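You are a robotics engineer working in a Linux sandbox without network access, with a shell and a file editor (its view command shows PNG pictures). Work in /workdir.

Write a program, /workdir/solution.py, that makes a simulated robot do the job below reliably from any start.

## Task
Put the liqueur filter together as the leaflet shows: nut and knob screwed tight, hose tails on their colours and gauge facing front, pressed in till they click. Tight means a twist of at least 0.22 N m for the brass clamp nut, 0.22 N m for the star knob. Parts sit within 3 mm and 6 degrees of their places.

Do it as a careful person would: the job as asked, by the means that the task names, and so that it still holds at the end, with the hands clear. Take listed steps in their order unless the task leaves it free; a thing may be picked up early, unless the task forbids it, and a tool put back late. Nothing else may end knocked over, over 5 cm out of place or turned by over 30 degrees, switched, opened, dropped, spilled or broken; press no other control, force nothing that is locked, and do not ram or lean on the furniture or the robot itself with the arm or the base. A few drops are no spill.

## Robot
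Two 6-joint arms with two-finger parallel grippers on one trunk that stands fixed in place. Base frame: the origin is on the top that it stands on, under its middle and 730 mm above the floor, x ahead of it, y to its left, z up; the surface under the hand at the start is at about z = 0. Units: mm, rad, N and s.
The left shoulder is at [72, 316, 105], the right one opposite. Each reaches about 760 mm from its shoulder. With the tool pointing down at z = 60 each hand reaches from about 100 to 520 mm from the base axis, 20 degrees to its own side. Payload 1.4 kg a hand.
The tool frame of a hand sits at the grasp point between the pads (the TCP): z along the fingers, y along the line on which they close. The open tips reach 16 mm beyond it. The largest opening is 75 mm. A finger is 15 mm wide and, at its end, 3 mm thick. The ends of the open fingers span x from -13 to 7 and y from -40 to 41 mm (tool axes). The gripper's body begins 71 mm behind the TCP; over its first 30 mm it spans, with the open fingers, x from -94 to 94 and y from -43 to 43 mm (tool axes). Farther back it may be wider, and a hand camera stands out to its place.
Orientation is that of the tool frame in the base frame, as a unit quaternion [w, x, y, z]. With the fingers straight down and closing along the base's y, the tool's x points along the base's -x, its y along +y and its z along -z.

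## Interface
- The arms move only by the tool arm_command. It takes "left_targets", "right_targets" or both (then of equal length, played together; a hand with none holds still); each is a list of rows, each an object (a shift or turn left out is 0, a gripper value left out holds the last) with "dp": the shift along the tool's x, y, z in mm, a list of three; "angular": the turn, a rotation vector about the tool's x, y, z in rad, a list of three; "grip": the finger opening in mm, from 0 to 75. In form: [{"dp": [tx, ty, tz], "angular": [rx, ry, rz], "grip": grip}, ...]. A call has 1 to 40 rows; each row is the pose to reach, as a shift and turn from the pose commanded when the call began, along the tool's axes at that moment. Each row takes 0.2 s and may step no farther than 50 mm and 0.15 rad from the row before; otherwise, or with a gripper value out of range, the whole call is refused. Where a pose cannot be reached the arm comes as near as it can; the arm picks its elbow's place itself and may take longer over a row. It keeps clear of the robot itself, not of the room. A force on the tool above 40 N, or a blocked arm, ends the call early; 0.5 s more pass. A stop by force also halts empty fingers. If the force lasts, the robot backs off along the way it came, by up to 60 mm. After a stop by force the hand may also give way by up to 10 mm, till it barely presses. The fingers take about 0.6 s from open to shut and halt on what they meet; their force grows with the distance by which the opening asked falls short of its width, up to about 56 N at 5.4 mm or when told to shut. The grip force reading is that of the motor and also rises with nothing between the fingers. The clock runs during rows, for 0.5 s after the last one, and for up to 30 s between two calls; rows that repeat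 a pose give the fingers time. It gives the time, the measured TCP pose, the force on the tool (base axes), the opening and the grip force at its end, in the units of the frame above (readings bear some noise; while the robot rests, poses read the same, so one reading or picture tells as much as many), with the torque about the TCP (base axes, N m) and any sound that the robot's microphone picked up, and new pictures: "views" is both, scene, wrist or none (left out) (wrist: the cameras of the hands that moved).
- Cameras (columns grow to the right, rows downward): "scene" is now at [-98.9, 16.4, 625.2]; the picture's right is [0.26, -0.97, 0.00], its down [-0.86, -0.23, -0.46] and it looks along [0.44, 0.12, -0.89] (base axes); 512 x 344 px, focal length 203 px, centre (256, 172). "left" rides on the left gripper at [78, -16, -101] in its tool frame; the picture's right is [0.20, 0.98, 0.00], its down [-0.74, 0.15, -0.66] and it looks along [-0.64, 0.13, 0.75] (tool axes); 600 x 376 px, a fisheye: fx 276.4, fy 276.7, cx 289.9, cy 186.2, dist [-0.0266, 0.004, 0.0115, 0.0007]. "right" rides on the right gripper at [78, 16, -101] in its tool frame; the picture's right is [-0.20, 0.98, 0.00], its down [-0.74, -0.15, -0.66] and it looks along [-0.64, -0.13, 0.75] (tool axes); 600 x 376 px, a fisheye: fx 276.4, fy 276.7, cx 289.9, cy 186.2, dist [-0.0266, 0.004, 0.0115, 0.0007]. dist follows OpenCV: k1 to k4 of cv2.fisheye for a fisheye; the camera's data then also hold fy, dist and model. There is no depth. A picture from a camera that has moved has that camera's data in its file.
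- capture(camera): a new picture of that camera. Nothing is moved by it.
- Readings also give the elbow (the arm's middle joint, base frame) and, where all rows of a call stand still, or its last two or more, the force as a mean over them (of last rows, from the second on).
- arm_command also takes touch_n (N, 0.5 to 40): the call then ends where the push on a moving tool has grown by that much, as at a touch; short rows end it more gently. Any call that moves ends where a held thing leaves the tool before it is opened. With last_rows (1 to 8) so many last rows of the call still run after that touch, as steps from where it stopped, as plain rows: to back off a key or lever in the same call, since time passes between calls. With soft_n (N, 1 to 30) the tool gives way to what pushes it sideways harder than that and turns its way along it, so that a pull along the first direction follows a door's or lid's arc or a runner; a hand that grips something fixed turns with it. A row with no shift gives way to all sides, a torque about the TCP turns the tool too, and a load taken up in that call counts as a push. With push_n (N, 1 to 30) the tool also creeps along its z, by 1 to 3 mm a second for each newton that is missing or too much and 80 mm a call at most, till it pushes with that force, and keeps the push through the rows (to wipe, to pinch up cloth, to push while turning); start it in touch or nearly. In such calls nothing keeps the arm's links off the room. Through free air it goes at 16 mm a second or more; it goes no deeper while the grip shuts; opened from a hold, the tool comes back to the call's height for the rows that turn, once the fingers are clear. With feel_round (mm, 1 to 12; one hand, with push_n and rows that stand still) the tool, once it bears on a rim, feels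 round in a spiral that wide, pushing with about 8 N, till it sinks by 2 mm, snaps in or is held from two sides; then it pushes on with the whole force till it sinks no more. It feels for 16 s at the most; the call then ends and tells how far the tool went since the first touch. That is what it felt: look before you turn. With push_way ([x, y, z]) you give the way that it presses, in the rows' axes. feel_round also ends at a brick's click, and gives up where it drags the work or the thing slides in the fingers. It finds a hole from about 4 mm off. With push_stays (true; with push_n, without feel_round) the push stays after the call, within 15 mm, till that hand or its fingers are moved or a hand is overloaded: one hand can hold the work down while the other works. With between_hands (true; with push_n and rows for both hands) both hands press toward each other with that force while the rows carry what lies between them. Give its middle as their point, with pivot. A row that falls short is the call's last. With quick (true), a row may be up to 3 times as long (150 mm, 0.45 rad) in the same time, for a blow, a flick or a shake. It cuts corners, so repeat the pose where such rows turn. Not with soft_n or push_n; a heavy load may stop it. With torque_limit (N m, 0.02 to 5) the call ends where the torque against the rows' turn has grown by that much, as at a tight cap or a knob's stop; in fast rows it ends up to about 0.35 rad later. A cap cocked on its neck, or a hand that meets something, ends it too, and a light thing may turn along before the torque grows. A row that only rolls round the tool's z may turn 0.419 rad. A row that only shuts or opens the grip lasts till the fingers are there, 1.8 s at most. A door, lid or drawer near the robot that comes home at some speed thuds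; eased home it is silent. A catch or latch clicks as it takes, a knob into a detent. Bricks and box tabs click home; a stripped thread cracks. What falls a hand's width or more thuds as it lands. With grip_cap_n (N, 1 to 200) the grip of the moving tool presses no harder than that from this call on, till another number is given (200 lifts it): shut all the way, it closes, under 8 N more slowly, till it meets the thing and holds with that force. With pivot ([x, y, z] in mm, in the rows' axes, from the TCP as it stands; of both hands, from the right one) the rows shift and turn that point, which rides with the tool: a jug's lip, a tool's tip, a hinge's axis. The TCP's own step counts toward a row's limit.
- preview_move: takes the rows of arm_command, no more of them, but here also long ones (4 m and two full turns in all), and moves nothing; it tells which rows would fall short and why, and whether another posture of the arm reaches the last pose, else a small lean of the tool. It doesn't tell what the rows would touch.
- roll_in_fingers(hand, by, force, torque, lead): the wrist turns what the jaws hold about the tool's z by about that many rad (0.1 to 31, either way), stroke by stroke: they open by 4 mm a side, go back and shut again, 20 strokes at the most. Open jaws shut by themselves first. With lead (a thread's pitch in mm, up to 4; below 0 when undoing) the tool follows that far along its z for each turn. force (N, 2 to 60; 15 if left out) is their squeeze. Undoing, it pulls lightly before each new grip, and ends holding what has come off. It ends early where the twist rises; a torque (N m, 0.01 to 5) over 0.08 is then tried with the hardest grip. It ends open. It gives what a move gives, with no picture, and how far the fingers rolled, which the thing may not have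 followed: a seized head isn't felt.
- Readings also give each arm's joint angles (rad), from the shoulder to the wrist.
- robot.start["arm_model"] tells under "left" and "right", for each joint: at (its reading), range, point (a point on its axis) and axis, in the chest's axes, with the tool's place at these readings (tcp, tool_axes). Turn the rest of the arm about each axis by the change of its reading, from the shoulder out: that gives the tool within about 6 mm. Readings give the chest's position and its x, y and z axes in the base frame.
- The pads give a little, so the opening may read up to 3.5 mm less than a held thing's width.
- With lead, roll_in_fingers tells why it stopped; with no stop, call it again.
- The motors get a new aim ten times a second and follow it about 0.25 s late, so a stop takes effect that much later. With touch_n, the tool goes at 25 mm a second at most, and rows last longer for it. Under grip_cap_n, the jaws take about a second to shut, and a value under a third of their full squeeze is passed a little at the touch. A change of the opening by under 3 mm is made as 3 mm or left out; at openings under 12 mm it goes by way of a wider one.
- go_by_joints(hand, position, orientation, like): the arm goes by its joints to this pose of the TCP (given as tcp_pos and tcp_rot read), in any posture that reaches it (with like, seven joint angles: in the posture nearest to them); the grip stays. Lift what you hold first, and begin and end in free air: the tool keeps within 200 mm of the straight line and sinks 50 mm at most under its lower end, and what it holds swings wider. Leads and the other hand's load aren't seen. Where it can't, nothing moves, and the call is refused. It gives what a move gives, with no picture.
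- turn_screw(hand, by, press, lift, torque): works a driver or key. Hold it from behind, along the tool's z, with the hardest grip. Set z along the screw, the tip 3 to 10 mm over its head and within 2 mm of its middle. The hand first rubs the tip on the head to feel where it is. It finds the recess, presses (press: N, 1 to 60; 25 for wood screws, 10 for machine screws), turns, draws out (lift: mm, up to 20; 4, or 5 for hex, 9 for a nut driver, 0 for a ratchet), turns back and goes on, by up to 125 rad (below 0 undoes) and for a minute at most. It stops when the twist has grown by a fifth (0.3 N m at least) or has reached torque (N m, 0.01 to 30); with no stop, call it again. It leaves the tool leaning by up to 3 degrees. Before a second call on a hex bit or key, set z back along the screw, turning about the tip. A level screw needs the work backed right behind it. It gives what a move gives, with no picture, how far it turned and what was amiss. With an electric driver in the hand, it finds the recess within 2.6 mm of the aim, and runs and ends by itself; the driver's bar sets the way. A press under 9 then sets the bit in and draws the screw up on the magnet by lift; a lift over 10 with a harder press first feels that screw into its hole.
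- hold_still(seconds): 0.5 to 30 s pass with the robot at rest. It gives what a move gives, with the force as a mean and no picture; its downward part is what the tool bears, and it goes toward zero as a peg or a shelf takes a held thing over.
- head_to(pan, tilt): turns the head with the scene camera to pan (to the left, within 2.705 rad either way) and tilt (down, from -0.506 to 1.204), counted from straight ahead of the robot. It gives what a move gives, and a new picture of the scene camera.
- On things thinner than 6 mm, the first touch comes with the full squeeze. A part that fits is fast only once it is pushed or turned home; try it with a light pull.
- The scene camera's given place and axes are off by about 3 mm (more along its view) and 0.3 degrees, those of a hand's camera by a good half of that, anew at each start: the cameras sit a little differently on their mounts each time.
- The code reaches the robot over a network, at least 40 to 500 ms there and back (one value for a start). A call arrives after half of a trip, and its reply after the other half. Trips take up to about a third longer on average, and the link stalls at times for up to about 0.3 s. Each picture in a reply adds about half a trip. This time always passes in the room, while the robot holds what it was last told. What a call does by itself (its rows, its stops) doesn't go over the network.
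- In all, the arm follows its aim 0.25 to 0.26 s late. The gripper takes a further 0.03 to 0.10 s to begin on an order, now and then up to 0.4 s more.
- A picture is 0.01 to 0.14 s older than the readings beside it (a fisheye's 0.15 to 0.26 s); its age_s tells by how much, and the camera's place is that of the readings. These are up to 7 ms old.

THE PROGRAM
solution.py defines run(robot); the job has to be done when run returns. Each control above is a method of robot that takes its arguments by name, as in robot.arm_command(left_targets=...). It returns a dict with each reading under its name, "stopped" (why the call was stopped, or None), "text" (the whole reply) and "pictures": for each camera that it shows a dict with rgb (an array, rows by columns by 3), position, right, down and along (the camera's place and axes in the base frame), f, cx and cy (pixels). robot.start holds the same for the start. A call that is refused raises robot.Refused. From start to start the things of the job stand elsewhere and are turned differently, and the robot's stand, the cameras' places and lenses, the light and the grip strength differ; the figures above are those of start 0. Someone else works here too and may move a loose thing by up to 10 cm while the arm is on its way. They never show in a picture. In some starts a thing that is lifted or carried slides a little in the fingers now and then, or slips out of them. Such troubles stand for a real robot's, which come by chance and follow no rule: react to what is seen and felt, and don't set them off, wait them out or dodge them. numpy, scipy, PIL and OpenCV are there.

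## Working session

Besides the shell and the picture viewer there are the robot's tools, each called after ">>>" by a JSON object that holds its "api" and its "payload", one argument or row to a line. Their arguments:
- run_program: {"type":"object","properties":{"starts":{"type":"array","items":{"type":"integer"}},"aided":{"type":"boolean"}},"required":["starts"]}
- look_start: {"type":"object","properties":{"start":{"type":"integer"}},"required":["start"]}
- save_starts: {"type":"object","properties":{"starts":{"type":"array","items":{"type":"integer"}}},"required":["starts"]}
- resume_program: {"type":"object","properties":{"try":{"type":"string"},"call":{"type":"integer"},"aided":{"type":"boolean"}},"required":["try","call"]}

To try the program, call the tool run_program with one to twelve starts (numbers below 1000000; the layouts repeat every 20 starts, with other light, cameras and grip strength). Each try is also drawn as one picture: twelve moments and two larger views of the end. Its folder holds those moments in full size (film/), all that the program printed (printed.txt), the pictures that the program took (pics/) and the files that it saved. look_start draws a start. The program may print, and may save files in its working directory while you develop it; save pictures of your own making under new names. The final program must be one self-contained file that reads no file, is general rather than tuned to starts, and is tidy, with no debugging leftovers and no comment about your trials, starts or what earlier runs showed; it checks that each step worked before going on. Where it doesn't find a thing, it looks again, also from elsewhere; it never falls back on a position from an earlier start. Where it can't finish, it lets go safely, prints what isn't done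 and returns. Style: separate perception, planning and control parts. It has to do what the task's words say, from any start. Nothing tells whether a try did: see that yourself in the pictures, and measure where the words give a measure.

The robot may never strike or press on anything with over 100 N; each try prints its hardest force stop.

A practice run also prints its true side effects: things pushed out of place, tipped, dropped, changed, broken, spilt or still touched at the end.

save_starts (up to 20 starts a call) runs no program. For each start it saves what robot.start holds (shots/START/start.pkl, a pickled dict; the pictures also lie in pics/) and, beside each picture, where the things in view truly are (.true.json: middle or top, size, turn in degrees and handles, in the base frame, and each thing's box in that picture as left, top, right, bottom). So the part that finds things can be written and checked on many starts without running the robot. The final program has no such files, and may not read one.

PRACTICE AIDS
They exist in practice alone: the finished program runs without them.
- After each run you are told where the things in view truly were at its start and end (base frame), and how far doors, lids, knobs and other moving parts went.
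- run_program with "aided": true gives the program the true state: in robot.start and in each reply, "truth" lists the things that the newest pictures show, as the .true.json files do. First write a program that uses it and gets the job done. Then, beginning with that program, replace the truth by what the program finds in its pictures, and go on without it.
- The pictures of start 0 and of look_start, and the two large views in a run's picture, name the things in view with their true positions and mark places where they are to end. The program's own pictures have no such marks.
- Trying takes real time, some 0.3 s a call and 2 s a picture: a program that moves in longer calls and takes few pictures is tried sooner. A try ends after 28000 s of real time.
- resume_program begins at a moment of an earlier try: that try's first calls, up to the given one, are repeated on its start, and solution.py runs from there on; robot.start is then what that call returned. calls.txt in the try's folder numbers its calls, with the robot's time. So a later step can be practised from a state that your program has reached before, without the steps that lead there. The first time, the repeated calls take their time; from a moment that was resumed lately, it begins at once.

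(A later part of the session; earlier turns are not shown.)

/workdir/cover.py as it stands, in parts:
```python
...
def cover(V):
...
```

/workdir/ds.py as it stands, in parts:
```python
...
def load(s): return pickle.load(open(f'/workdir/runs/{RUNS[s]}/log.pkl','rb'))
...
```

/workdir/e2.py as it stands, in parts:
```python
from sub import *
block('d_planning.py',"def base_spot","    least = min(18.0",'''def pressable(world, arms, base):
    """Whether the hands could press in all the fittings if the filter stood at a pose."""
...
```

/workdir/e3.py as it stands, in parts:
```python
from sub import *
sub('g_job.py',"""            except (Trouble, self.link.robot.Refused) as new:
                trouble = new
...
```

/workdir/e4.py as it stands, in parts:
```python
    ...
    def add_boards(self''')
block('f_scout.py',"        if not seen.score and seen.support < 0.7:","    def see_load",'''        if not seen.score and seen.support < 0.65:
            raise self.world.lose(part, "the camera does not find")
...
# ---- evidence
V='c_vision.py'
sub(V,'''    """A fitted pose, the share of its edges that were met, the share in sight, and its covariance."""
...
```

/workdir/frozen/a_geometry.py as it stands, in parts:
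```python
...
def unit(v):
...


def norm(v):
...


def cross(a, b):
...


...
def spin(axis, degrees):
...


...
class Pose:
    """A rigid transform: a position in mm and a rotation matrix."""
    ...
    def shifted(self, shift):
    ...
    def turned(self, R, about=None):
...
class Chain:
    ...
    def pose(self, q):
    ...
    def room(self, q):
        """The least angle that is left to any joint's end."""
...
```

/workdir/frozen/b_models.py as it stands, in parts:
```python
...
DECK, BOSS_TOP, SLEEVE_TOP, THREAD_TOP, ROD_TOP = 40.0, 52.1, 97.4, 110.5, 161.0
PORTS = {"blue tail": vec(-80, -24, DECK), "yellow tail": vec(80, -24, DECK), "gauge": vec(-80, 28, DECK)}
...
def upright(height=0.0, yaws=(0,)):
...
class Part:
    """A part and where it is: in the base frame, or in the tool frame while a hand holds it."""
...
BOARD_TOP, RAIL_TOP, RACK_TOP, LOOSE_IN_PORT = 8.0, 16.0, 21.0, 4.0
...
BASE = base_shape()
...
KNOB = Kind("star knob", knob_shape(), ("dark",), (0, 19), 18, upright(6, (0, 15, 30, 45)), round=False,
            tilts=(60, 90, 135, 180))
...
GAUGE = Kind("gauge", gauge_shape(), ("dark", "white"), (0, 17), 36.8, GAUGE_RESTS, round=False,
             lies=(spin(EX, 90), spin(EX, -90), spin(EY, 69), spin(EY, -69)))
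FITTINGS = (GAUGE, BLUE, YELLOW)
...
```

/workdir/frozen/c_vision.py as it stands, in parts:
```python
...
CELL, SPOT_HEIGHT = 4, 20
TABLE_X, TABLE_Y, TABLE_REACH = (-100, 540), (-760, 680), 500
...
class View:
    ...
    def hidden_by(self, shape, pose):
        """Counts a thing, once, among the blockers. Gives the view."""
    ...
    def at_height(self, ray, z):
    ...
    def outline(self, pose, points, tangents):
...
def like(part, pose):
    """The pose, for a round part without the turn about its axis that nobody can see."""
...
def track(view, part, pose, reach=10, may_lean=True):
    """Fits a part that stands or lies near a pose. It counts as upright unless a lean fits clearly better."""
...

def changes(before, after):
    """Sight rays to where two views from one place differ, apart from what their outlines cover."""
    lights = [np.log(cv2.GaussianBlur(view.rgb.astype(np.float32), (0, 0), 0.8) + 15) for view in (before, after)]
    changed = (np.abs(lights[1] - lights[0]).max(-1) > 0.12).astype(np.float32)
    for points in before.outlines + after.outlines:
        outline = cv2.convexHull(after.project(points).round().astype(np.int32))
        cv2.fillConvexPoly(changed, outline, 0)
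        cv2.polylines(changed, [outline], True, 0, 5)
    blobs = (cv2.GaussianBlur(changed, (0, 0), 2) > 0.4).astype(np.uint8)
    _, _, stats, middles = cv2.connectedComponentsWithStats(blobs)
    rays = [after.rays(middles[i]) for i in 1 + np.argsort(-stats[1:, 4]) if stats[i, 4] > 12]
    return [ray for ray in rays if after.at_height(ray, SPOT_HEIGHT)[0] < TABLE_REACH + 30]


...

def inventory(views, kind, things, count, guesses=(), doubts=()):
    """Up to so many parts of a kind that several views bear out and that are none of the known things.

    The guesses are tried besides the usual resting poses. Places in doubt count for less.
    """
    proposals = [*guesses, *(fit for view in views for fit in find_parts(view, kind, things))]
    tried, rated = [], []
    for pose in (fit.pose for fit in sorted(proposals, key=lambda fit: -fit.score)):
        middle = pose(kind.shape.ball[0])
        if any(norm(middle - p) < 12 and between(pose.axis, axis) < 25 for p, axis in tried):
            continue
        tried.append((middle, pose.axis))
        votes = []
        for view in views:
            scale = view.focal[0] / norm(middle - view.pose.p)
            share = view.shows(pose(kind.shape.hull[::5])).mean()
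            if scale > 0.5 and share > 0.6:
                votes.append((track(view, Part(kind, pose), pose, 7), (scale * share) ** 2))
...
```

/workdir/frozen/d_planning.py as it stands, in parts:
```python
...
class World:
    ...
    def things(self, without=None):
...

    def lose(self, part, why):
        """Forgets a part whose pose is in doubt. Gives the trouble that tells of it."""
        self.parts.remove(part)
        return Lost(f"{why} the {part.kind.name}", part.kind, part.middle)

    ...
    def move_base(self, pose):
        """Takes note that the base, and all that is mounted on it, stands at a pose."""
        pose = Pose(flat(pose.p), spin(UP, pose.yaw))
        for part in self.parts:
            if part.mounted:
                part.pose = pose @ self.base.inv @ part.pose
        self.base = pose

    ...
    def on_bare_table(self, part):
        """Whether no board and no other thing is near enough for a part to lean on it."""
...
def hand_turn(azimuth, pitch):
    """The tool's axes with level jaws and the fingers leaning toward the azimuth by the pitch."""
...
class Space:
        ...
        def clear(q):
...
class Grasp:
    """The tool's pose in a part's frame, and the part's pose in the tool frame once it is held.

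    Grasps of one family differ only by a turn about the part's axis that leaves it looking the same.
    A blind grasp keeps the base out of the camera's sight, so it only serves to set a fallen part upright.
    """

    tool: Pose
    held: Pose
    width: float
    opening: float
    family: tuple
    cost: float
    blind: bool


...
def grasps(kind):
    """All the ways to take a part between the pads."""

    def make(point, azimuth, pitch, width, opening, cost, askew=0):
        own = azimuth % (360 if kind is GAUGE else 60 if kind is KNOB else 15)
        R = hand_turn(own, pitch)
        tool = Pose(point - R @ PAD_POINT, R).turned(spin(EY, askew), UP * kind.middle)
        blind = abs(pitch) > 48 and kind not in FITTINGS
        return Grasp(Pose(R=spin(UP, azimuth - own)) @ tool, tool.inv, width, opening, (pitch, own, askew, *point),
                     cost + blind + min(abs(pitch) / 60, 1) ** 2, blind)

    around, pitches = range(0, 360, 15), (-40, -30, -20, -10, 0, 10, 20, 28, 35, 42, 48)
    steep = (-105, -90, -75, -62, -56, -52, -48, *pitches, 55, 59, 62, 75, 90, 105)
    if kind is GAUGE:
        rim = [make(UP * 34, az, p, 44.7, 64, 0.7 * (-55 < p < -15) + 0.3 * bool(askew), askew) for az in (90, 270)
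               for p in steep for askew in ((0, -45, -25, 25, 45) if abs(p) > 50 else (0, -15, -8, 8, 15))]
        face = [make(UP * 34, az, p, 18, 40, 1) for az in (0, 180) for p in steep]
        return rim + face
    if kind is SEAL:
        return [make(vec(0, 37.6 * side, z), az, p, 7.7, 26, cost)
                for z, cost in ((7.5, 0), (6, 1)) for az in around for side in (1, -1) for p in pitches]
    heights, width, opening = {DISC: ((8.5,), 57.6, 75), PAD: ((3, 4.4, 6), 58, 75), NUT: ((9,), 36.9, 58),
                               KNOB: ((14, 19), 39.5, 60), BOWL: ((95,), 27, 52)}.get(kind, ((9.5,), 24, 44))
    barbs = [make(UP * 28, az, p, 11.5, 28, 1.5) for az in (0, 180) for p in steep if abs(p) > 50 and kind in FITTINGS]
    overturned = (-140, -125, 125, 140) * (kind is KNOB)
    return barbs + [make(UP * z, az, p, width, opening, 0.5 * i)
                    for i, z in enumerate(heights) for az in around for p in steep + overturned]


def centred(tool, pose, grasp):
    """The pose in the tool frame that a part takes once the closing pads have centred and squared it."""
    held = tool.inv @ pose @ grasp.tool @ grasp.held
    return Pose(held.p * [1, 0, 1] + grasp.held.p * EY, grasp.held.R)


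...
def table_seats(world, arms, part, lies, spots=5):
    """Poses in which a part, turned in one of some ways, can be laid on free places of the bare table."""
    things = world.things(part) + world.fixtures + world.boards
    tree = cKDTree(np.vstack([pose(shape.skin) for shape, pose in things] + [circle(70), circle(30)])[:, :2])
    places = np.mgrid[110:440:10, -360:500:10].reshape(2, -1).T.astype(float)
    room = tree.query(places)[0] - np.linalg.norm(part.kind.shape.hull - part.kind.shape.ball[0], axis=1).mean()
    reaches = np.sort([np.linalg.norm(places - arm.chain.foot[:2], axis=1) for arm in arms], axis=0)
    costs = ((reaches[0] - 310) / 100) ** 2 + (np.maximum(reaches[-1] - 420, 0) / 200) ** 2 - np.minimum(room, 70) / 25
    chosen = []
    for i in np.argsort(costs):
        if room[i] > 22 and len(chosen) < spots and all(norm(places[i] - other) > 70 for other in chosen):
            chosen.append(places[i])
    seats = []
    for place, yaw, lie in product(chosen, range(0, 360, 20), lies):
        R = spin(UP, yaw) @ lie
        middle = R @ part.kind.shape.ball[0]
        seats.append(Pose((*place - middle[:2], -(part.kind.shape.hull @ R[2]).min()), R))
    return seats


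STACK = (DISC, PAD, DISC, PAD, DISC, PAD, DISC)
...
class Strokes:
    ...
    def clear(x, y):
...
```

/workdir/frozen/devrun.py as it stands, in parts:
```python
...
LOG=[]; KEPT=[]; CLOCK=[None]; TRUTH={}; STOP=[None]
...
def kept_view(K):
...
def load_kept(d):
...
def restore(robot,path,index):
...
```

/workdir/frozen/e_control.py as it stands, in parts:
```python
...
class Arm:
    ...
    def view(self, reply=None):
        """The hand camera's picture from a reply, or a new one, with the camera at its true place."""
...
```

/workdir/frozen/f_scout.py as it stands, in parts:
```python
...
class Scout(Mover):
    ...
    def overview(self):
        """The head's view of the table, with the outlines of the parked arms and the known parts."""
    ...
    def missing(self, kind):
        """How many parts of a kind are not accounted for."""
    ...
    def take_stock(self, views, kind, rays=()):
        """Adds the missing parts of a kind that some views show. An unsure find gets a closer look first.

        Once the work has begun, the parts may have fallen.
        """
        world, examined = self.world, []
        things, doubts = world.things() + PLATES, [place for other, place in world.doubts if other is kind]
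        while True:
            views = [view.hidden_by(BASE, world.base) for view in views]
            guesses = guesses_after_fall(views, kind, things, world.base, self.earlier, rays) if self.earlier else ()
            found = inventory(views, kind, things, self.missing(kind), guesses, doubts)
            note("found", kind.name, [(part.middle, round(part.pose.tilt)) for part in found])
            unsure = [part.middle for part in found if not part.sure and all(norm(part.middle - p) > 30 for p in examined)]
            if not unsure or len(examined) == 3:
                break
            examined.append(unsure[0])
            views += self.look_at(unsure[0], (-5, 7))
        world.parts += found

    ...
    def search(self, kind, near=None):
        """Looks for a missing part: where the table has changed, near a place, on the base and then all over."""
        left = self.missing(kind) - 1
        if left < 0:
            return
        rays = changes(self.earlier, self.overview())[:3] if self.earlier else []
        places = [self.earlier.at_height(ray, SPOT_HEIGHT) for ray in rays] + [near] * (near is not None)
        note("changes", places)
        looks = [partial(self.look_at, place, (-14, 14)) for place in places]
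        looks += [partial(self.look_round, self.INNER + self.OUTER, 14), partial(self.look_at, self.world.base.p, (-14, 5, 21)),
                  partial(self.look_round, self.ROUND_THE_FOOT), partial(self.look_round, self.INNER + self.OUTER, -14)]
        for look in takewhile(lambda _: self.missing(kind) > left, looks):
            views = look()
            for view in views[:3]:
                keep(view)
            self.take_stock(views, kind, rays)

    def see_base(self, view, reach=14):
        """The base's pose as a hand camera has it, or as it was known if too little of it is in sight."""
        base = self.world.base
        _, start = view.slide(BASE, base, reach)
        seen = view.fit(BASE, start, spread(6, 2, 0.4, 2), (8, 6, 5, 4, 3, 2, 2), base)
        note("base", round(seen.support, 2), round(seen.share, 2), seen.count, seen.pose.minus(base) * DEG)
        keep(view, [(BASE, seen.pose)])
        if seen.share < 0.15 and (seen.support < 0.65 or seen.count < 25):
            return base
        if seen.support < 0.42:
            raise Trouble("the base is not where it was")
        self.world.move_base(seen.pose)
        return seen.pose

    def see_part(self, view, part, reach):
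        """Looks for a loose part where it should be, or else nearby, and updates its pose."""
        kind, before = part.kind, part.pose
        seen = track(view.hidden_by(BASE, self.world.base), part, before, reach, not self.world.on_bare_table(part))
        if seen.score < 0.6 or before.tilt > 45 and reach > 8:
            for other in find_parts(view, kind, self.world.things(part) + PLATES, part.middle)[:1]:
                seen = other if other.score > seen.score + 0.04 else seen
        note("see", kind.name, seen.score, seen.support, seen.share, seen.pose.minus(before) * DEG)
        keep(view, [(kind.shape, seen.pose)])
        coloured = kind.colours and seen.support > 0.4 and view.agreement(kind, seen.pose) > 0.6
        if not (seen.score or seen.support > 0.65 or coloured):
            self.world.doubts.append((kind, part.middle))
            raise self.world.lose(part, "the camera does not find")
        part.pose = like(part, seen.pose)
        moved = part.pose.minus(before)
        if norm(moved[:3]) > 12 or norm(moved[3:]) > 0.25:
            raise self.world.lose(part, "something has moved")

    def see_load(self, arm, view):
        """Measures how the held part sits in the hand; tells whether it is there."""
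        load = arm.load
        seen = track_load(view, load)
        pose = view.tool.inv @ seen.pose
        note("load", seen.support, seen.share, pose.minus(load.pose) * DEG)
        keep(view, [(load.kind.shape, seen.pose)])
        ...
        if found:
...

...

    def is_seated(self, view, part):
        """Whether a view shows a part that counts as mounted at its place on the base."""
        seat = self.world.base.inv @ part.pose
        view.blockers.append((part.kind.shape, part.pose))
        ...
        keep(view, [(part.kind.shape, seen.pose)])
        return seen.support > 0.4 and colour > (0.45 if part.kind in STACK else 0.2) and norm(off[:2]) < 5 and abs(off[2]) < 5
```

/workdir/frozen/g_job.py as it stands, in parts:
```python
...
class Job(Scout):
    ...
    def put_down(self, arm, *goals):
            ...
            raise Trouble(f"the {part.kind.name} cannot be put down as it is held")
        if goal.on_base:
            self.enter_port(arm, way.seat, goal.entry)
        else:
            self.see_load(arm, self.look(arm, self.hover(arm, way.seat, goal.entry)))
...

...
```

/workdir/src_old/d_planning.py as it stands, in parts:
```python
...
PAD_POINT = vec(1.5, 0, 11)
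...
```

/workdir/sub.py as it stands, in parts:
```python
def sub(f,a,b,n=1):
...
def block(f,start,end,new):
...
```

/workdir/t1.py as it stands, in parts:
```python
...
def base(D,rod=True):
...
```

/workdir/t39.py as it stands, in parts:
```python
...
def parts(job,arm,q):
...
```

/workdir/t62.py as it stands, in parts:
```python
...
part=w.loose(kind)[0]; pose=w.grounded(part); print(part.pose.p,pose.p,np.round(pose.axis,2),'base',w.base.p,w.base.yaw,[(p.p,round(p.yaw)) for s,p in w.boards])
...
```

```bash
cd /workdir && cat t62.py sim.py stub.sh; cat devrun.py | head -120
```

```text
import sys
from devrun import *
job=restore(None,sys.argv[1],int(sys.argv[2])); w=job.world; kind=globals()[sys.argv[3]]
part=w.loose(kind)[0]; pose=w.grounded(part); print(part.pose.p,pose.p,np.round(pose.axis,2),'base',w.base.p,w.base.yaw,[(p.p,round(p.yaw)) for s,p in w.boards])
for arm in job.arms:
    sp=Space(w,arm,None,True,.6)
    for g in grasps(kind):
        tool=pose@g.tool
        if tool.axis[2]>-.34 or abs(tool.R[2,1])>.1: continue
        qs=[sp.joints(tool.shifted(s)) for s in (0*UP,-tool.axis*APPROACH,UP*25)]
        if qs[0] is None: continue
        print(arm.hand[0],g.family[0],g.family[-1],[q is not None for q in qs],'floor %.1f'%sp.over_floor(tool,g.opening),'%.1f'%sp.over_floor(tool,g.width+9),'gap %.1f'%sp.gap(qs[0],g.width+9))
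"""Offline run of the planning logic from a checkpoint, with ideal sight and an ideal arm."""
import devrun,time,sys,zlib; from devrun import *
import d_planning
rng=np.random.default_rng(0); WORST=[]
class Fake(Arm):
    want=16
    q=property(lambda s:s._q); width=property(lambda s:s._w)
    def follow(s,path,pace=0,rest=0,push=(0,0,0),dither=False,grip=None,**o):
        if grip is not None: s._w=grip
        s._q=np.array(path[-1]); s.link.readings['t']+=1
        if push[2]<-10: s.link.clicks+=1
        return {'short':False,'stopped':None}
    def stay(s,rows=1,grip=None,**o):
        if grip: s._w=grip
        return {'short':False,'stopped':None}
    def squeeze(s,f): s._w=s.held_width if s.load else s.want-1
    def gives_to_pull(s,f): return False
    def resync(s): pass
    def reading(s,n): return 0
    def haul(s,goal): s.line(goal)
class Sim(Job):
    def look(s,*a,**k): return None
    def see_part(s,v,part,r):
        if r==10: part.pose=part.pose.stepped(rng.normal(size=6)*[1.5,1.5,.7,0,0,.01])
    def see_load(s,arm,v):
        if not getattr(arm.load,'shaken',0): arm.load.pose=arm.load.pose.stepped(rng.normal(size=6)*[1,.4,1,.012,.015,.008]); arm.load.shaken=1
        return True
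    def see_base(s,v): return s.world.base
    def aim(s,arm,r,seat): return s.world.base@seat
    def is_seated(s,v,p): return True
    def locate_base(s): return s.world.base
    def grip(s,move): move.arm.want=move.grasp.width; move.part.shaken=0; s.was=(move.part.kind,move.part.pose); Job.grip(s,move)
    def let_go(s,arm,pose,m):
        if not m and norm(flat(pose.p-s.world.base.p))>110: pose=pose.shifted(-UP*pose(arm.load.kind.shape.hull)[:,2].min())
        return Job.let_go(s,arm,pose,m)
    def pull_tight(s,st): return True
    def tighten(s,kind,seat,height,depth):
        st=plan_strokes(s.world,s.arms,s.world.base(UP*height),depth); s.park(st.arm.other); s.travel(st.arm,raised(st.arm,st.arm.joints(st.tool(0),0),height+35),58); note('strokes',st.arm.hand,st.pitch,st.sweep); s.world.mounted(kind)[0].pose=s.world.base@Pose(UP*seat)
    def search(s,kind,near=None):
        if s.missing(kind)>0: s.world.parts.append(s.lost)
def sim(path,ck,first=None,change=None,last=99):
    job=restore(None,path,ck); job.__class__=Sim; CLOCK[0]=job.link; LOG.clear(); TRUTH.clear()
    job.link.robot.Refused=ValueError
    for a in job.arms: q=a.q; a.__class__=Fake; a._q=q; a._w=75
    w=job.world; lose=w.lose
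    def l(p,why): job.lost=p; return lose(p,why)
    w.lose=l; job.choose_parking()
    if change: change(job)
    said=builtins.print; builtins.print=lambda *a,**k:None; t=time.time()
    for i,(name,action) in enumerate(job.steps()):
        if (first or ck)<=i<=last:
            note('STEP',i,name)
            if not job.attempt(name,action): note('FAILED',name)
            if i==1: note('base',w.base.p,w.base.yaw)
    builtins.print=said; return job,time.time()-t
def cleared(job):
    w=job.world; w.parts=[p for p in w.parts if p.kind in FITTINGS]; ghost(job)
def report(tag,t):
    print('==',tag,'%.0f s'%t); out=[]
    for l in LOG:
        if 'TROUBLE' in l or 'FAILED' in l or 'plan' in l and ('tail' in l or 'gauge' in l or 'direct' not in l or float(l.split(']')[1].split()[1])>5) or ' base [' in l: out.append(l[6:130] if 'CRASH' not in l else l[6:40]+' ... '+l.strip()[-230:])
    for l in dict.fromkeys(out): print(l,'x%d'%out.count(l) if out.count(l)>1 else '')
if __name__=='__main__':
    for r in sys.argv[1:]:
        r,ck=r.split(':'); ck=int(ck); job,t=sim('runs/'+r.replace('s','_start'),ck,change=cleared if ck==15 else None); report(r,t)
#!/bin/bash
# stub.sh "args after robot" [function]
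rm -rf /workdir/frozen; mkdir /workdir/frozen; cp /workdir/src/*.py /workdir/devrun.py /workdir/frozen/
printf 'import sys; sys.path.insert(0,"/workdir/frozen")\nimport devrun\ndef run(robot): devrun.%s(robot%s)\n' "${2:-main}" "${1:+, $1}" > /workdir/solution.py; cat /workdir/solution.py
"""Development wrapper: notes, kept pictures, checkpoints, truth comparisons."""
import sys,builtins,pickle,time,traceback,os; HERE=os.path.dirname(os.path.abspath(__file__)); sys.path.insert(0,HERE if HERE.endswith("frozen") else "/workdir/src")
import numpy as np,cv2
np.set_printoptions(precision=1,suppress=True,linewidth=200)
LOG=[]; KEPT=[]; CLOCK=[None]; TRUTH={}; STOP=[None]
def note(*a):
    t=CLOCK[0].readings['t'] if CLOCK[0] else 0
    LOG.append('%5.0f '%t+' '.join('%.2f'%x if isinstance(x,float) else str(x) for x in a).replace('array','').replace('np.float64',''))
def keep(v,items=(),tag=''):
    P=dict(v.picture); P['rgb']=cv2.imencode('.png',P['rgb'])[1]
    KEPT.append((len(LOG),tag,P,(v.pose.p,v.pose.R),[v.project(p(v.visible_edges(s,p)[0])) for s,p in items],
                 dict(tool=v.tool,angles=v.angles,items=[(SHN.get(id(s)),p) for s,p in items],blockers=[(SHN.get(id(s),HANDW.get(id(s))),p) for s,p in v.blockers],truth=TRUTH.get('last'))))
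    if LOG: LOG[-1]+=' #%d'%(len(KEPT)-1)
builtins.TB=traceback.format_exc; builtins.note=note; builtins.keep=keep; builtins.DEG=np.array([1,1,1,57.3,57.3,57.3])
from g_job import *
import c_vision,e_control,b_models
NAMES={'bowl seal':SEAL,'drain disc':DISC,'filter pad':PAD,'brass clamp nut':NUT,'star knob':KNOB,'filter bowl':BOWL,'blue hose tail':BLUE,'yellow hose tail':YELLOW,'pressure gauge':GAUGE}
RN={v:k for k,v in NAMES.items()}
SHN={id(k.shape):k.name for k in KINDS}; SHN.update({id(BASE):'base',id(NECK):'neck'}); HANDW={}
_hs=e_control.hand_shape
def hs(h,w):
    s=_hs(h,w); HANDW[id(s)]=(h,w); return s
e_control.hand_shape=hs
def shape_of(n): return hs(*n) if isinstance(n,tuple) else {'base':BASE,'neck':NECK,**{k.name:k.shape for k in KINDS}}[n]
def kept_view(K):
    P=dict(K[2]); P['rgb']=cv2.imdecode(P['rgb'],1); X=K[5]
    return View(P,Pose(*K[3]),[(shape_of(n),p) for n,p in X['blockers']],X['tool'])
TRACE=[]; _call=Link.call
class TooLong(BaseException): pass
LIMIT=[2500]
def traced(self,name,**k):
    if self.readings['t']>LIMIT[0] or sum('TROUBLE' in l for l in LOG[max(i for i,l in enumerate(['STEP']+LOG) if 'STEP' in l):])>=5: raise TooLong()
    r=_call(self,name,**k); h=k.get('hand') or ('left' if 'left_targets' in k else 'right' if 'right_targets' in k else None)
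    if r.get('truth') and r.get('pictures'):
        TRUTH['last']=r['truth']
        for x in r['truth']:
            if x['name']=='filter base': TRUTH['base']=x
    if h:
        odd={a:b for a,b in r.items() if not a.startswith(('left_','right_','chest','head')) and 'allow a turn' not in a and a not in('t','text','pictures','truth','stopped')}
        TRACE.append('%d %.1f %s %s n%d %s -> p%s w%.1f g%.0f F%s T%s %s %s'%(len(TRACE),r['t'],name[:4],h[0],len(k.get(h+'_targets',[])),{a:b for a,b in k.items() if 'targets' not in a and a not in('hand','like','position','orientation','views')} or '',np.array(r[h+'_tcp_pos']),r[h+'_grip_width'],r[h+'_grip_force'],np.array(r[h+'_ft_force']),r[h+'_wrist_torque'],r['stopped'] or '',odd or ''))
        if r['stopped'] and 'torque_limit' not in k: note('STOPPED',r['stopped'][:150])
        if r.get('heard'): note('HEARD',r['heard'])
    else: TRACE.append('%d %s'%(len(TRACE),name))
    return r
Link.call=traced
def true_of(kind,near):
    xs=[x for x in TRUTH.get('last',[]) if x['name']==RN[kind]]
    return min(xs,key=lambda x:norm(vec(*x['centre'])-near),default=None)
def tell(tag,kind,middle,ref=None):
    x=true_of(kind,middle)
    if x and 'base' in TRUTH:
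        b=TRUTH['base']; B=Pose(flat(b['centre']),spin(UP,b['yaw'])); c=vec(*x['centre'])
        note('   TRUE',tag,kind.name,(c-middle) if ref is None else B.inv(c)-ref*[1,1,0],'tilt',x.get('tilt'),'yaw',round(wrap(x['yaw']-b['yaw'])),x.get('foot_top_z'))
_lu=Job.line_up
def lu(self,arm,seat,*a,**k):
    r=_lu(self,arm,seat,*a,**k); tell('lined',arm.load.kind,arm.pose(arm.load.middle),seat.p); return r
Job.line_up=lu
_lg=Job.let_go
def lg(self,arm,pose,mounted):
    part=arm.load; r=_lg(self,arm,pose,mounted); tell('let go',part.kind,part.middle,self.world.base.inv(pose.p) if mounted else None); return r
Job.let_go=lg
def checkpoint(job,name):
    pk=lambda p:p and (p.kind.name,p.pose,p.mounted); w=job.world
    st={k:v for k,v in job.link.start.items() if k not in('truth','pictures')}; st['pictures']={h:{k:v for k,v in p.items() if k!='rgb'} for h,p in job.link.start['pictures'].items()}
    CKS[name]=pickle.dumps((st,{k:v for k,v in job.link.readings.items() if k not in('truth','pictures')},[{k:(pk(v) if k=='load' else v) for k,v in vars(a).items() if k not in('link','other')} for a in job.arms],
        dict(base=w.base,parts=[pk(p) for p in w.parts],boards=[(s is BOWL_BOARD,p) for s,p in w.boards],earlier=job.earlier and (job.earlier.picture,job.earlier.outlines))))
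CKS={}
def dump_kept():
    for i in range(0,len(KEPT),60): pickle.dump(KEPT[i:i+60],open('kept%s.pkl'%('%02d'%(i//60) if i else ''),'wb'))
def load_kept(d):
    import glob
    return [k for f in sorted(glob.glob(d+'/kept*.pkl')) for k in pickle.load(open(f,'rb'))]
def restore(robot,path,index):
    st,rd,A,W=pickle.loads(pickle.load(open(path+'/cks.pkl','rb'))[index]); up=lambda p:p and Part([k for k in KINDS if k.name==p[0]][0],p[1],p[2])
    class R: start=st
    job=Job(R); job.link.readings.update(rd)
    if robot: job.link.robot=robot; job.link.readings.update(robot.start)
    for a,d in zip(job.arms,A): vars(a).update(d); a.load=up(a.load)
    w=job.world; w.base=W['base']; w.parts=[up(p) for p in W['parts']]; w.add_boards([(BOWL_BOARD if b else DISC_BOARD,p) for b,p in W['boards']])
    if W.get('earlier'): P,o=W['earlier']; job.earlier=View(P,camera_pose(P)); job.earlier.outlines=o
    return job
def ghost(job):
    w=job.world
    for k,z in ((BOWL,BOWL_SEAT),(KNOB,KNOB_SEAT)): w.parts.append(Part(k,w.base@Pose(UP*z),True))
def main(robot,path=None,first=0,last=99,skip=()):
    job=restore(robot,path,first) if path else Job(robot); CLOCK[0]=job.link; t0=time.process_time(); said=builtins.print; builtins.print=lambda *a,**k:None; out='done'
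    try:
        if not path: job.raise_arms()
        for i,(name,action) in enumerate(job.steps()):
            if i in skip:
                if i==14: ghost(job)
            elif first<=i<=last:
                checkpoint(job,i); note('STEP',i,name,'t=%.1f'%job.link.readings['t'])
                if not job.attempt(name,action):
                    out='FAILED '+name
                    if i<15: break
        checkpoint(job,last+1); note('END','t=%.1f'%job.link.readings['t'])
        if last==99: job.finish()
    except TooLong: out='CUT'; checkpoint(job,50)
    except Exception: note('CRASH',traceback.format_exc()); out='CRASH'
    builtins.print=said
    open('trace.txt','w').write('\n'.join(TRACE)+'\n'); open('log.txt','w').write('\n'.join(LOG)+'\n'); pickle.dump(CKS,open('cks.pkl','wb')); dump_kept(); print(out,'cpu %.0f'%(time.process_time()-t0))
def drops(robot,names,seed=0):
    job=Job(robot); CLOCK[0]=job.link; said=builtins.print; builtins.print=lambda *a,**k:None; res=[]
    rng=np.random.default_rng(int(abs(robot.start['left_tcp_pos'][0])*100)+seed); w=job.world
    try:
        job.raise_arms(); job.TRIES=4
        for i,(name,action) in enumerate(job.steps()[:2]): note('STEP',i,name); job.attempt(name,action)
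        for i,n in enumerate(names.split()):
            kind=globals()[n]; goal={BOWL:rod_goal(BOWL_SEAT,4),KNOB:rod_goal(KNOB_SEAT,THREAD_TRAVEL,70),NUT:rod_goal(NUT_SEAT+10,6),SEAL:rod_goal(DECK,32)}.get(kind) or (port_goal(kind) if kind in FITTINGS else stack_goal(kind,52))
            got=[]; checkpoint(job,2+i); note('STEP',2+i,n,'t=%.1f'%job.link.readings['t'])
            if not job.attempt('fetch '+n,lambda:got.append(job.fetch(kind,goal))): res.append(n+':nofetch'); continue
            arm,way=got[0]; u=rng.uniform(.3,.85); top=(w.base@way.seat).shifted(UP*goal.entry)@arm.load.pose.inv; start=arm.pose.p
            job.park(arm.other); mid=Pose(flat(start+(top.p-start)*u)+UP*(start[2]+(max(top.p[2],170)-start[2])*min(1,u+.3)),top.R)
            q=arm.joints(mid,0)
            if q is None or Space(w,arm).gap(q,arm.width,arm.load)<10: q=raised(arm,arm.joints(top,-.02),top.p[2]+12)
            try: job.travel(arm,q,picture=False)
            except Trouble as e: note('travel',e)
            if arm.load:
                q2=arm.q+[0,0,0,rng.uniform(-.45,.1),rng.uniform(-.2,.2),0]; arm.follow([np.clip(q2,arm.chain.low+.1,arm.chain.high-.1)],25)
```

```bash
cd /workdir && cat > e1.py <<'E'
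from sub import *
block('d_planning.py','    def make(point','    around, pitches','''    def make(point, azimuth, pitch, width, opening, cost, askew=0, roll=0):
        own = azimuth % (360 if kind is GAUGE else 60 if kind is KNOB else 15)
        R = hand_turn(own, pitch) @ spin(UP, roll)
        tool = Pose(point - R @ PAD_POINT, R).turned(spin(EY, askew), UP * kind.middle)
        blind = bool(roll) or abs(pitch) > 48 and kind not in FITTINGS
        return Grasp(Pose(R=spin(UP, azimuth - own)) @ tool, tool.inv, width, opening, (pitch, own, askew, roll, *point),
                     cost + blind + min(abs(pitch) / 60, 1) ** 2, blind)

''')
block('d_planning.py','    barbs = [make(','\n\ndef centred','''    overturned = (-140, -125, 125, 140) * (kind is KNOB)
    across = [make(UP * z, az, p, width, opening, 0.5 * i)
              for i, z in enumerate(heights) for az in around for p in steep + overturned]
    if kind in FITTINGS:
        barb = [make(UP * 28, az, p, 11.5, 28, 1.5) for az in (0, 180) for p in steep if abs(p) > 50]
        ends = [make(UP * 12.3, az, 90, 48.6, 68, (az / 45) ** 2, roll=roll) for az in range(-45, 46, 15) for roll in (90, -90)]
        return across + barb + ends
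    return across
''')
sub('d_planning.py',"so it only serves to set a fallen part upright.","so it only serves to move a part on the table.")
sub('d_planning.py','''    def lose(self, part, why):''','''    def port_under(self, part):
        """The port in which a fitting stands, or None."""
        ports = PORTS.values() if part.kind in FITTINGS and part.pose.tilt < 15 else ()
        return next((port for port in ports if norm(part.pose.p - self.base(port + UP * LOOSE_IN_PORT)) < 12), None)

    def within(self, place, margin=0.0):
        """Whether a place is on the work table, as far as the boards tell where that is."""
        sides = [pose.p[1] for _, pose in self.boards] if len(self.boards) == 2 else (-460, 380)
        return place[0] > -60 and min(sides) - 300 + margin < place[1] < max(sides) + 300 - margin

    def lose(self, part, why):''')
sub('d_planning.py',"if room[i] > 22 and len(chosen) < spots and all(norm(places[i] - other) > 70 for other in chosen):\n            chosen.append(places[i])",
"if len(chosen) < spots and room[i] > 22 and world.within(places[i], 80):\n            chosen += [places[i]] * all(norm(places[i] - other) > 70 for other in chosen)")
sub('d_planning.py','''        """Takes note that the base, and all that is mounted on it, stands at a pose."""''','''        """Takes note that the base, with all that is mounted on it or stands in a port, is at a pose."""''')
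sub('d_planning.py','''            if part.mounted:
                part.pose = pose @ self.base.inv''','''            if part.mounted or self.port_under(part) is not None:
                part.pose = pose @ self.base.inv''')
sub('c_vision.py','def inventory(views, kind, things, count, guesses=(), doubts=()):\n    """Up to so many parts of a kind that several views bear out and that are none of the known things.','def inventory(views, kind, things, count, within, guesses=(), doubts=()):\n    """Up to so many parts of a kind within an area that several views bear out and that are none of the known things.')
sub('c_vision.py',"        if any(norm(middle - p) < 12 and between","        if not within(middle) or any(norm(middle - p) < 12 and between")
sub('f_scout.py',"self.missing(kind), guesses, doubts)","self.missing(kind), world.within, guesses, doubts)")
sub('f_scout.py','''        rays = changes(self.earlier, self.overview())[:3] if self.earlier else []
''','''        rays = changes(self.earlier, self.overview(), self.world.within)[:3] if self.earlier else []
''')
sub('c_vision.py','''def changes(before, after):
    """Sight rays to where two views from one place differ, apart from what their outlines cover."""''','''def changes(before, after, within):
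    """Sight rays to where two views from one place differ within an area, apart from what their outlines cover."""''')
sub('c_vision.py',"    return [ray for ray in rays if after.at_height(ray, SPOT_HEIGHT)[0] < TABLE_REACH + 30]","    places = [after.at_height(ray, SPOT_HEIGHT) for ray in rays]\n    return [ray for ray, place in zip(rays, places) if place[0] < TABLE_REACH + 30 and within(place)]")
sub('f_scout.py','''        """The base's pose as a hand camera has it, or as it was known if too little of it is in sight."""''','''        """The base's pose as a hand camera has it. If little more than the rod is in sight, only its bearing counts."""''')
sub('f_scout.py','''        if seen.share < 0.15 and (seen.support < 0.65 or seen.count < 25):
            return base
''','''        if seen.share < 0.15:
            side, moved = unit(cross(UP, base.p - view.pose.p)), seen.pose(UP * THREAD_TOP) - base(UP * THREAD_TOP)
            return base.shifted(side * (side @ moved) * (seen.support > 0.5 and seen.count > 25))
''')
sub('f_scout.py','''        kind, before = part.kind, part.pose
        seen = track(view.hidden_by(BASE, self.world.base), part, before, reach, not self.world.on_bare_table(part))
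''','''        kind, before, port = part.kind, part.pose, self.world.port_under(part)
        if port is not None:
            return self.see_standing(view, part, port)
        may_lean = kind not in FITTINGS and not self.world.on_bare_table(part)
        seen = track(view.hidden_by(BASE, self.world.base), part, before, reach, may_lean)
''')
sub('f_scout.py','''    def see_load(self, arm, view):''','''    def see_standing(self, view, part, port):
        """Updates the pose of a fitting that stands loosely in a port. The port tells its place better than its outline."""
        part.pose = Pose(self.world.base(port + UP * LOOSE_IN_PORT), spin(UP, part.pose.yaw))
        expected, seen = self.see_on_base(view, part)
        if not seen:
            raise self.world.lose(part, "the port does not show")
        part.pose = like(part, Pose(expected.p, spin(UP, seen.yaw)))

    def see_load(self, arm, view):''')
block('f_scout.py','    def is_seated(self, view, part):','        seat = self.world.base.inv','''    def see_on_base(self, view, part):
        """Where a view has the place of a part on the base, and the part's pose if it is seen there."""
''')
sub('f_scout.py','''        return seen.support > 0.4 and colour > (0.45 if part.kind in STACK else 0.2) and norm(off[:2]) < 5 and abs(off[2]) < 5''',
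'''        there = seen.support > 0.4 and colour > (0.45 if part.kind in STACK else 0.2) and norm(off[:2]) < 5 and abs(off[2]) < 5
        return expected, seen.pose if there else None

    def is_seated(self, view, part):
        return self.see_on_base(view, part)[1] is not None''')
sub('g_job.py','''        if goal.on_base:
            part.pose = Pose(self.world.base(way.seat.p + UP * LOOSE_IN_PORT), spin(UP, part.pose.yaw))
''','')
E
python3 e1.py; grep -n "inventory(" src/*.py; grep -h "seated" runs/04[78]*/log.txt | awk '{print $3,$4}' | sort -n | head -8; grep -h -B1 -A1 "seated" runs/04[678]*/log.txt | grep -A1 "let go \(blue\|yellow\|gauge\)" | grep seated | cut -c1-90 | sort -k4 -n | head -12; python3 t62.py runs/048_start287 16 BLUE | tail -14; python3 sim.py 048s287:16
```

```text
src/c_vision.py:493:def inventory(views, kind, things, count, within, guesses=(), doubts=()):
src/f_scout.py:160:            found = inventory(views, kind, things, self.missing(kind), world.within, guesses, doubts)
-0.06 0.57
-0.06 0.70
0.26 0.83
0.33 0.91
0.47 0.49
0.52 0.56
0.53 0.61
0.54 0.59
r -56 28.0 [True, True, True] floor -1.0 -1.0 gap -30.0
r -52 28.0 [True, True, True] floor -1.2 -1.2 gap -27.8
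r 90 12.3 [True, True, True] floor -8.3 -8.3 gap -18.8
r 90 12.3 [True, True, True] floor 0.7 0.5 gap 0.3
r 90 12.3 [True, True, True] floor 0.7 0.5 gap 4.5
r 90 12.3 [True, True, True] floor 1.6 1.4 gap 4.5
r 90 12.3 [True, True, True] floor 1.9 1.7 gap -2.2
r 90 12.3 [True, True, True] floor 1.9 1.7 gap 4.5
r 90 12.3 [True, True, True] floor 1.6 1.4 gap -4.3
r 90 12.3 [True, True, True] floor 0.7 0.5 gap 4.5
r 90 12.3 [True, True, True] floor 0.7 0.5 gap -8.2
r 90 12.3 [True, True, True] floor -0.1 -0.4 gap 1.2
r 90 12.3 [True, True, True] floor -0.3 -0.3 gap -19.1
r 90 12.3 [True, True, True] floor -0.5 -0.7 gap -5.6
== 048s287 30 s
plan blue tail [ 262.5 -242.9    8.9] right 13.30 (90, 0, 0, -90, (0.0), (0.0), (12.3)) 68 table 
plan blue tail [130.   80.   11.9] right 7.08 (-48, 0, 0, 0, (0.0), (0.0), (9.5)) 44 stand 
plan blue tail [ 235.  -171.9   55. ] right 2.78 (0, 0, 0, 0, (0.0), (0.0), (9.5)) 44 direct 
plan yellow tail [ 264.7 -387.8   27.6] right 3.22 (0, 0, 0, 0, (0.0), (0.0), (9.5)) 44 direct 
```

```bash
cd /workdir && python3 - <<'E'
import json,glob,numpy as np
for s in range(20):
    fs=glob.glob(f'shots/{s}/pics/*.true.json')+glob.glob(f'shots/{s}/*.true.json')
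    seen={}
    for f in fs:
        d=json.load(open(f))
        for x in (d if isinstance(d,list) else d.get('things',d)):
            c=x.get('centre') or x.get('top')
            if c: seen[(x['name'],round(c[0]),round(c[1]))]=1
    P=[k for k in seen if k[0] in('bowl seal','drain disc','filter pad','brass clamp nut','star knob','filter bowl','blue hose tail','yellow hose tail','pressure gauge')]
    B=[k for k in seen if 'board' in k[0] or 'tray' in k[0]]
    if P: print(s,len(P),'x',min(k[1] for k in P),max(k[1] for k in P),'y',min(k[2] for k in P),max(k[2] for k in P),B)
E
```

```text
0 14 x 56 395 y -250 522 [('disc board', 284, 432)]
1 14 x 28 397 y -215 552 [('disc board', 289, 463)]
2 14 x 37 404 y -522 241 []
3 14 x 21 414 y -197 549 [('disc board', 289, 459)]
4 14 x 224 409 y -423 407 [('disc board', 327, 291)]
5 14 x 213 446 y -406 402 [('bowl board', 357, -298)]
6 14 x -1 387 y -249 529 [('disc board', 276, 439)]
7 14 x 83 462 y -463 320 [('bowl board', 349, -393)]
8 14 x 86 437 y -549 234 [('bowl board', 337, -480)]
9 14 x 112 454 y -351 420 [('bowl board', 353, -281)]
10 14 x 203 473 y -319 421 [('disc board', 327, 297)]
11 13 x 226 417 y -414 409 [('bowl board', 329, -293), ('disc board', 315, 282)]
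12 14 x 170 419 y -291 524 [('bowl board', 314, -189)]
13 14 x 110 434 y -588 204 [('disc board', 340, 112)]
14 14 x 241 440 y -402 418 [('disc board', 341, 282)]
15 14 x 37 427 y -510 229 []
16 14 x 120 411 y -599 286 []
17 14 x 8 367 y -258 553 [('disc board', 276, 439)]
18 14 x 174 456 y -431 326 [('bowl board', 353, -331)]
19 14 x 28 412 y -270 539 [('disc board', 281, 446)]
```

```bash
cd /workdir && cat > t63.py <<'E'
import sys,glob,re
from devrun import *
for d in sorted(glob.glob('runs/04[678]_*')):
    L=open(d+'/log.txt').read().split('\n')
    if not any(' stand' in l and 'plan' in l for l in L): continue
    KK=load_kept(d); job=restore(None,d,15); w=job.world
    for l in L:
        m=re.search(r' see (gauge|blue tail|yellow tail) (.*)#(\d+)',l)
        if not m: continue
        K=KK[int(m[3])]; kind=[k for k in KINDS if k.name==m[1]][0]; pose=K[5]['items'][0][1]; part=Part(kind,pose)
        port=w.port_under(part)
        if port is None: continue
        v=kept_view(K); LOG.clear(); b=w.base; w.parts.append(part)
        try: job.see_standing(v,part,port); r='ok'; w.parts.remove(part)
        except Trouble as e: r=str(e)
        print(d[5:],m[3],m[1],r,'|',LOG[0][11:50],'|',LOG[-1][13:70],'| old-new',pose.p-part.pose.p); w.move_base(b)
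E
python3 t63.py 2>&1 | cut -c1-200 | tail -50
```

```text
046_start244 835 gauge ok | 0.84 0.20 149 [ 2.4  2.7  4.   0.2 -0.  | 0.87 0.89 1.00 [-0.1 -0.4 -1.8  0.1  0.6  0.1] #1 | old-new [ 0.5 -1.2 -5.3]
046_start244 845 blue tail ok | 0.73 0.43 359 [ 4.9 -0.6  1.1  0.  -0.  | 0.85 0.64 1.00 [-0.2 -0.6  0.5  0.2  0.1  0. ] #3 | old-new [-0.2 -0.1  1.8]
046_start244 846 blue tail ok | 0.96 0.26 195 [ 1.8 -2.6  0.2 -0.9 -0.2 | 0.87 0.69 1.00 [-0.1  0.5  0.5 -0.1  0.2 -0.4] #5 | old-new [ 0.2 -0.5  4.6]
046_start244 847 blue tail ok | 0.88 0.27 199 [ 2.7 -1.5  0.5 -0.4  0.1 | 0.83 0.57 1.00 [-0.1  1.   0.7 -0.6 -0.1  0.1] #7 | old-new [ 1.8 -5.6  7.7]
046_start244 852 blue tail ok | 0.78 0.36 289 [ 2.6 -0.2 -0.3 -0.3  0.1 | 0.89 0.73 1.00 [ 1.  -1.9  1.7  0.4  0.4 -0.3] #9 | old-new [ 0.7 -1.   2.4]
046_start244 853 blue tail ok | 0.76 0.34 269 [ 2.4 -0.7  0.5 -0.4  0.1 | 0.86 0.65 1.00 [ 0.8 -1.7  2.1  0.3  0.4 -0.3] #11 | old-new [ 0.6 -1.   2.6]
046_start244 886 yellow tail the port does not show the yellow tail | 0.55 0.40 300 [-5.5 -0.3  1.2 -0.2 -0.3 | 0.77 0.31 1.00 [ 0.7 -0.3 -3.8  0.1  0.2 -0. ] #13 | old-new [ 6.9  3.1 -3. ]
046_start244 905 yellow tail ok | 0.63 0.34 265 [ 1.7  3.  -0.1  0.5 -0.1 | 0.81 0.52 1.00 [-0.8 -1.7 -3.3 -0.  -0.1 -0. ] #15 | old-new [-0.7 -1.8 -3.4]
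047_start264 272 blue tail the port does not show the blue tail | 0.25 0.15 112 [ 7.  10.6  4.3  0.1 -0.2 | 0.70 0.38 1.00 [-0.1  3.3  0.3  0.1 -0.3  0. ] #17 | old-new [-0.9 10.9  2.3]
047_start264 273 blue tail the port does not show the blue tail | 0.00 0.00 0 [ 0.5  9.8  0.4 -0.  -0.    | 0.70 0.30 1.00 [-0.5  3.2  0.3 -0.2 -0.3 -0. ] #19 | old-new [-0.3 11.5  2.5]
047_start264 304 yellow tail the port does not show the yellow tail | 0.47 0.35 267 [-6.3 10.4  2.5  0.9  0.1 | 0.35 0.30 0.81 [-3.  -0.1 -1.4  0.1 -0.1 -0.1] #21 | old-new [10.3  2.9  7.3]
047_start264 305 yellow tail ok | 0.75 0.04 29 [ 2.4  4.8 -0.5 -0.   0.1  | 0.92 0.85 1.00 [-1.2 -0.1 -0.  -0.9  0.1 -0. ] #23 | old-new [-1.2  0.2  0.2]
047_start264 306 yellow tail ok | 0.39 0.02 20 [ 1.2  1.4 -0.2 -0.   0.   | 0.92 0.64 1.00 [ 2.3  2.   0.7 -0.3  0.1 -0.1] #25 | old-new [3.1 3.1 2.7]
047_start265 166 gauge ok | 0.86 0.27 227 [-4.8 -0.2  3.   0.4  1.  | 0.72 0.88 0.97 [-0.4 -0.2 -3.8 -0.1  0.5 -0.1] #27 | old-new [-0.5  0.2 -5.7]
047_start265 167 gauge ok | 0.89 0.25 225 [0.  0.5 1.1 0.7 0.6 0.1] | 0.78 0.82 0.94 [-0.4 -0.2 -2.9  0.1  0.4 -0.2] #29 | old-new [-0.6  0.8 -5.6]
047_start265 168 gauge ok | 0.90 0.28 245 [0.6 0.2 1.5 0.7 0.7 0. ] | 0.69 0.83 0.88 [-0.8  0.2 -3.8  0.   0.1  0. ] #31 | old-new [-0.6  0.3 -4.5]
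047_start265 192 blue tail ok | 0.89 0.25 207 [-4.2 -1.1  2.5 -0.1  0.1 | 0.91 0.85 1.00 [-0.4  0.3  0.8  0.3 -0.1 -0.1] #33 | old-new [0.3 0.  2.1]
047_start265 193 blue tail ok | 0.00 0.00 0 [-2.2  0.9 -0.3  0.2  0.5 - | 0.82 0.62 1.00 [-1.6 -0.2  0.7  0.6  0.3 -0. ] #35 | old-new [-1.7  0.7  4.4]
047_start265 194 blue tail ok | 0.00 0.00 0 [-1.8  0.8 -0.4  0.2  0.5 - | 0.87 0.64 1.00 [-1.7 -0.4  0.8  0.9  0.3 -0. ] #37 | old-new [-1.8  0.1  2.8]
047_start273 183 blue tail the base is not where it was | 0.41 0.37 286 [ 0.9 -8.6  3.7 -0.4 -0.9 | 41 0.37 286 [ 0.9 -8.6  3.7 -0.4 -0.9 -1.6] #38 | old-new [ 3.   2.7 -2.3]
047_start273 184 blue tail ok | 0.00 0.00 0 [0. 0. 0. 0. 0. 0.] #39 | 0.78 0.82 1.00 [ 0.3 -0.1 -0.7 -0.1  0.2  0.1] #40 | old-new [ 3.   0.5 -5.8]
047_start273 185 blue tail ok | 0.00 0.00 0 [0. 0. 0. 0. 0. 0.] #41 | 0.79 0.90 1.00 [ 0.8  0.8 -1.1  0.2  0.4  0.1] #42 | old-new [ 2.8  1.3 -3.7]
047_start279 190 gauge ok | 0.00 0.00 0 [-1.9 -0.  -0.3  0.   0.4 - | 0.80 0.85 0.93 [-2.7 -1.9 -0.3 -0.2  0.5 -0.1] #44 | old-new [-2.6 -2.1 -0.7]
047_start279 191 gauge ok | 0.00 0.00 0 [0. 0. 0. 0. 0. 0.] #45 | 0.79 0.75 0.97 [ 2.1 -0.4 -1.3 -0.9  0.4 -0.3] #46 | old-new [ 3.2 -1.1 -4.7]
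047_start279 192 gauge ok | 0.00 0.00 0 [0. 0. 0. 0. 0. 0.] #47 | 0.71 0.76 0.95 [ 1.3 -0.6 -1.7 -0.7  0.4 -0.3] #48 | old-new [ 1.9 -1.  -3.1]
047_start279 227 blue tail ok | 0.00 0.00 0 [0. 0. 0. 0. 0. 0.] #49 | 0.96 0.47 0.73 [ 1.3 -0.7  2.3 -0.3  0.3 -0. ] #50 | old-new [-10.4  -1.8   3.9]
047_start279 228 blue tail ok | 0.94 0.02 14 [ 2.2 -0.6  0.2 -0.  -0.   | 0.93 0.79 1.00 [ 0.9 -0.6 -0.  -0.2 -0.4 -0. ] #52 | old-new [3.4 6.9 4.1]
047_start279 233 blue tail ok | 0.00 0.00 0 [0. 0. 0. 0. 0. 0.] #53 | 0.84 0.73 0.84 [ 2.6 -2.1  1.3 -0.7  0.2 -0.1] #54 | old-new [ 0.3 -2.8  3.6]
047_start279 234 blue tail ok | 0.00 0.00 0 [0. 0. 0. 0. 0. 0.] #55 | 0.84 0.66 0.84 [ 2.7 -1.4  1.5 -0.4 -0.1  0.1] #56 | old-new [ 0.3 -2.3  3.6]
048_start280 337 gauge ok | 0.00 0.00 0 [0. 0. 0. 0. 0. 0.] #57 | 0.89 0.81 0.92 [-2.1 -0.5 -1.2 -1.1 -0.  -0.4] #58 | old-new [-1.3 -1.4 -8. ]
048_start280 338 gauge ok | 0.00 0.00 0 [0. 0. 0. 0. 0. 0.] #59 | 0.76 0.78 0.88 [ 1.1  0.1 -3.7  0.7 -0.2  0.1] #60 | old-new [ 2.   1.3 -6.6]
048_start280 339 gauge ok | 0.00 0.00 0 [0. 0. 0. 0. 0. 0.] #61 | 0.73 0.83 0.86 [ 0.9  0.8 -4.4  0.3 -0.2 -0. ] #62 | old-new [ 1.  1. -5.]
048_start283 187 blue tail the port does not show the blue tail | 0.00 0.00 0 [-4.4  5.4  0.2 -0.2  0.3   | 0.51 0.40 1.00 [ 1.9 -0.6 -0.4 -0.   0.2  0. ] #64 | old-new [-4.3  5.2  1.1]
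048_start283 188 blue tail ok | 0.76 0.04 34 [ 2.5  1.2 -0.5 -0.1 -0.1  | 0.91 0.71 1.00 [-0.4 -2.8  0.6  1.  -0.1 -0. ] #66 | old-new [-2.9  4.2  2.6]
048_start283 189 blue tail ok | 0.87 0.02 13 [-0.8 -0.5  0.  -0.   0.   | 0.86 0.71 0.98 [-0.1 -1.   1.   1.1 -0.1 -0. ] #68 | old-new [ 0.3  4.8 -3.1]
048_start286 165 gauge ok | 0.73 0.25 219 [ 0.2  1.   6.7  0.4 -1.4 | 0.93 0.73 0.93 [ 2.  -0.8 -2.2 -0.4 -0.7 -0.1] #70 | old-new [ 2.4  3.  -6.8]
048_start286 166 gauge ok | 0.00 0.00 0 [0. 0. 0. 0. 0. 0.] #71 | 0.91 0.89 0.84 [ 1.1 -1.2 -3.5 -0.1 -0.2  0.3] #72 | old-new [ 1.9 -1.6 -4.3]
048_start286 167 gauge ok | 0.00 0.00 0 [0. 0. 0. 0. 0. 0.] #73 | 0.88 0.92 0.86 [ 1.5 -1.4 -3.3 -0.3 -0.3  0.1] #74 | old-new [ 1.7 -1.4 -3.5]
048_start286 190 blue tail ok | 0.00 0.00 0 [0. 0. 0. 0. 0. 0.] #75 | 0.78 0.95 0.97 [ 0.5 -1.3 -1.1 -0.   0.3  0.1] #76 | old-new [ 0.4 -2.3 -2.9]
048_start286 191 blue tail ok | 0.00 0.00 0 [0. 0. 0. 0. 0. 0.] #77 | 0.73 0.90 1.00 [ 2.   0.6 -1.2  0.   0.2  0.1] #78 | old-new [ 1.  -1.  -5.1]
048_start286 192 blue tail ok | 0.00 0.00 0 [0. 0. 0. 0. 0. 0.] #79 | 0.79 0.95 1.00 [ 2.1  0.5 -1.5 -0.   0.3  0.1] #80 | old-new [ 1.3 -0.8 -3.9]
048_start287 198 gauge ok | 0.00 0.00 0 [0. 0. 0. 0. 0. 0.] #81 | 0.89 0.99 1.00 [ 1.7  0.2 -1.4 -0.2  0.1  0. ] #82 | old-new [ 2.   0.4 -3.2]
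048_start287 199 gauge ok | 0.00 0.00 0 [0. 0. 0. 0. 0. 0.] #83 | 0.70 0.83 0.85 [ 0.9 -1.3 -3.8 -0.7  0.2 -0.1] #84 | old-new [ 1.5 -2.2 -5.3]
048_start287 200 gauge ok | 0.00 0.00 0 [0. 0. 0. 0. 0. 0.] #85 | 0.66 0.88 0.86 [ 1.1 -2.1 -2.9 -0.5  0.4 -0. ] #86 | old-new [ 1.4 -2.1 -3.2]
```

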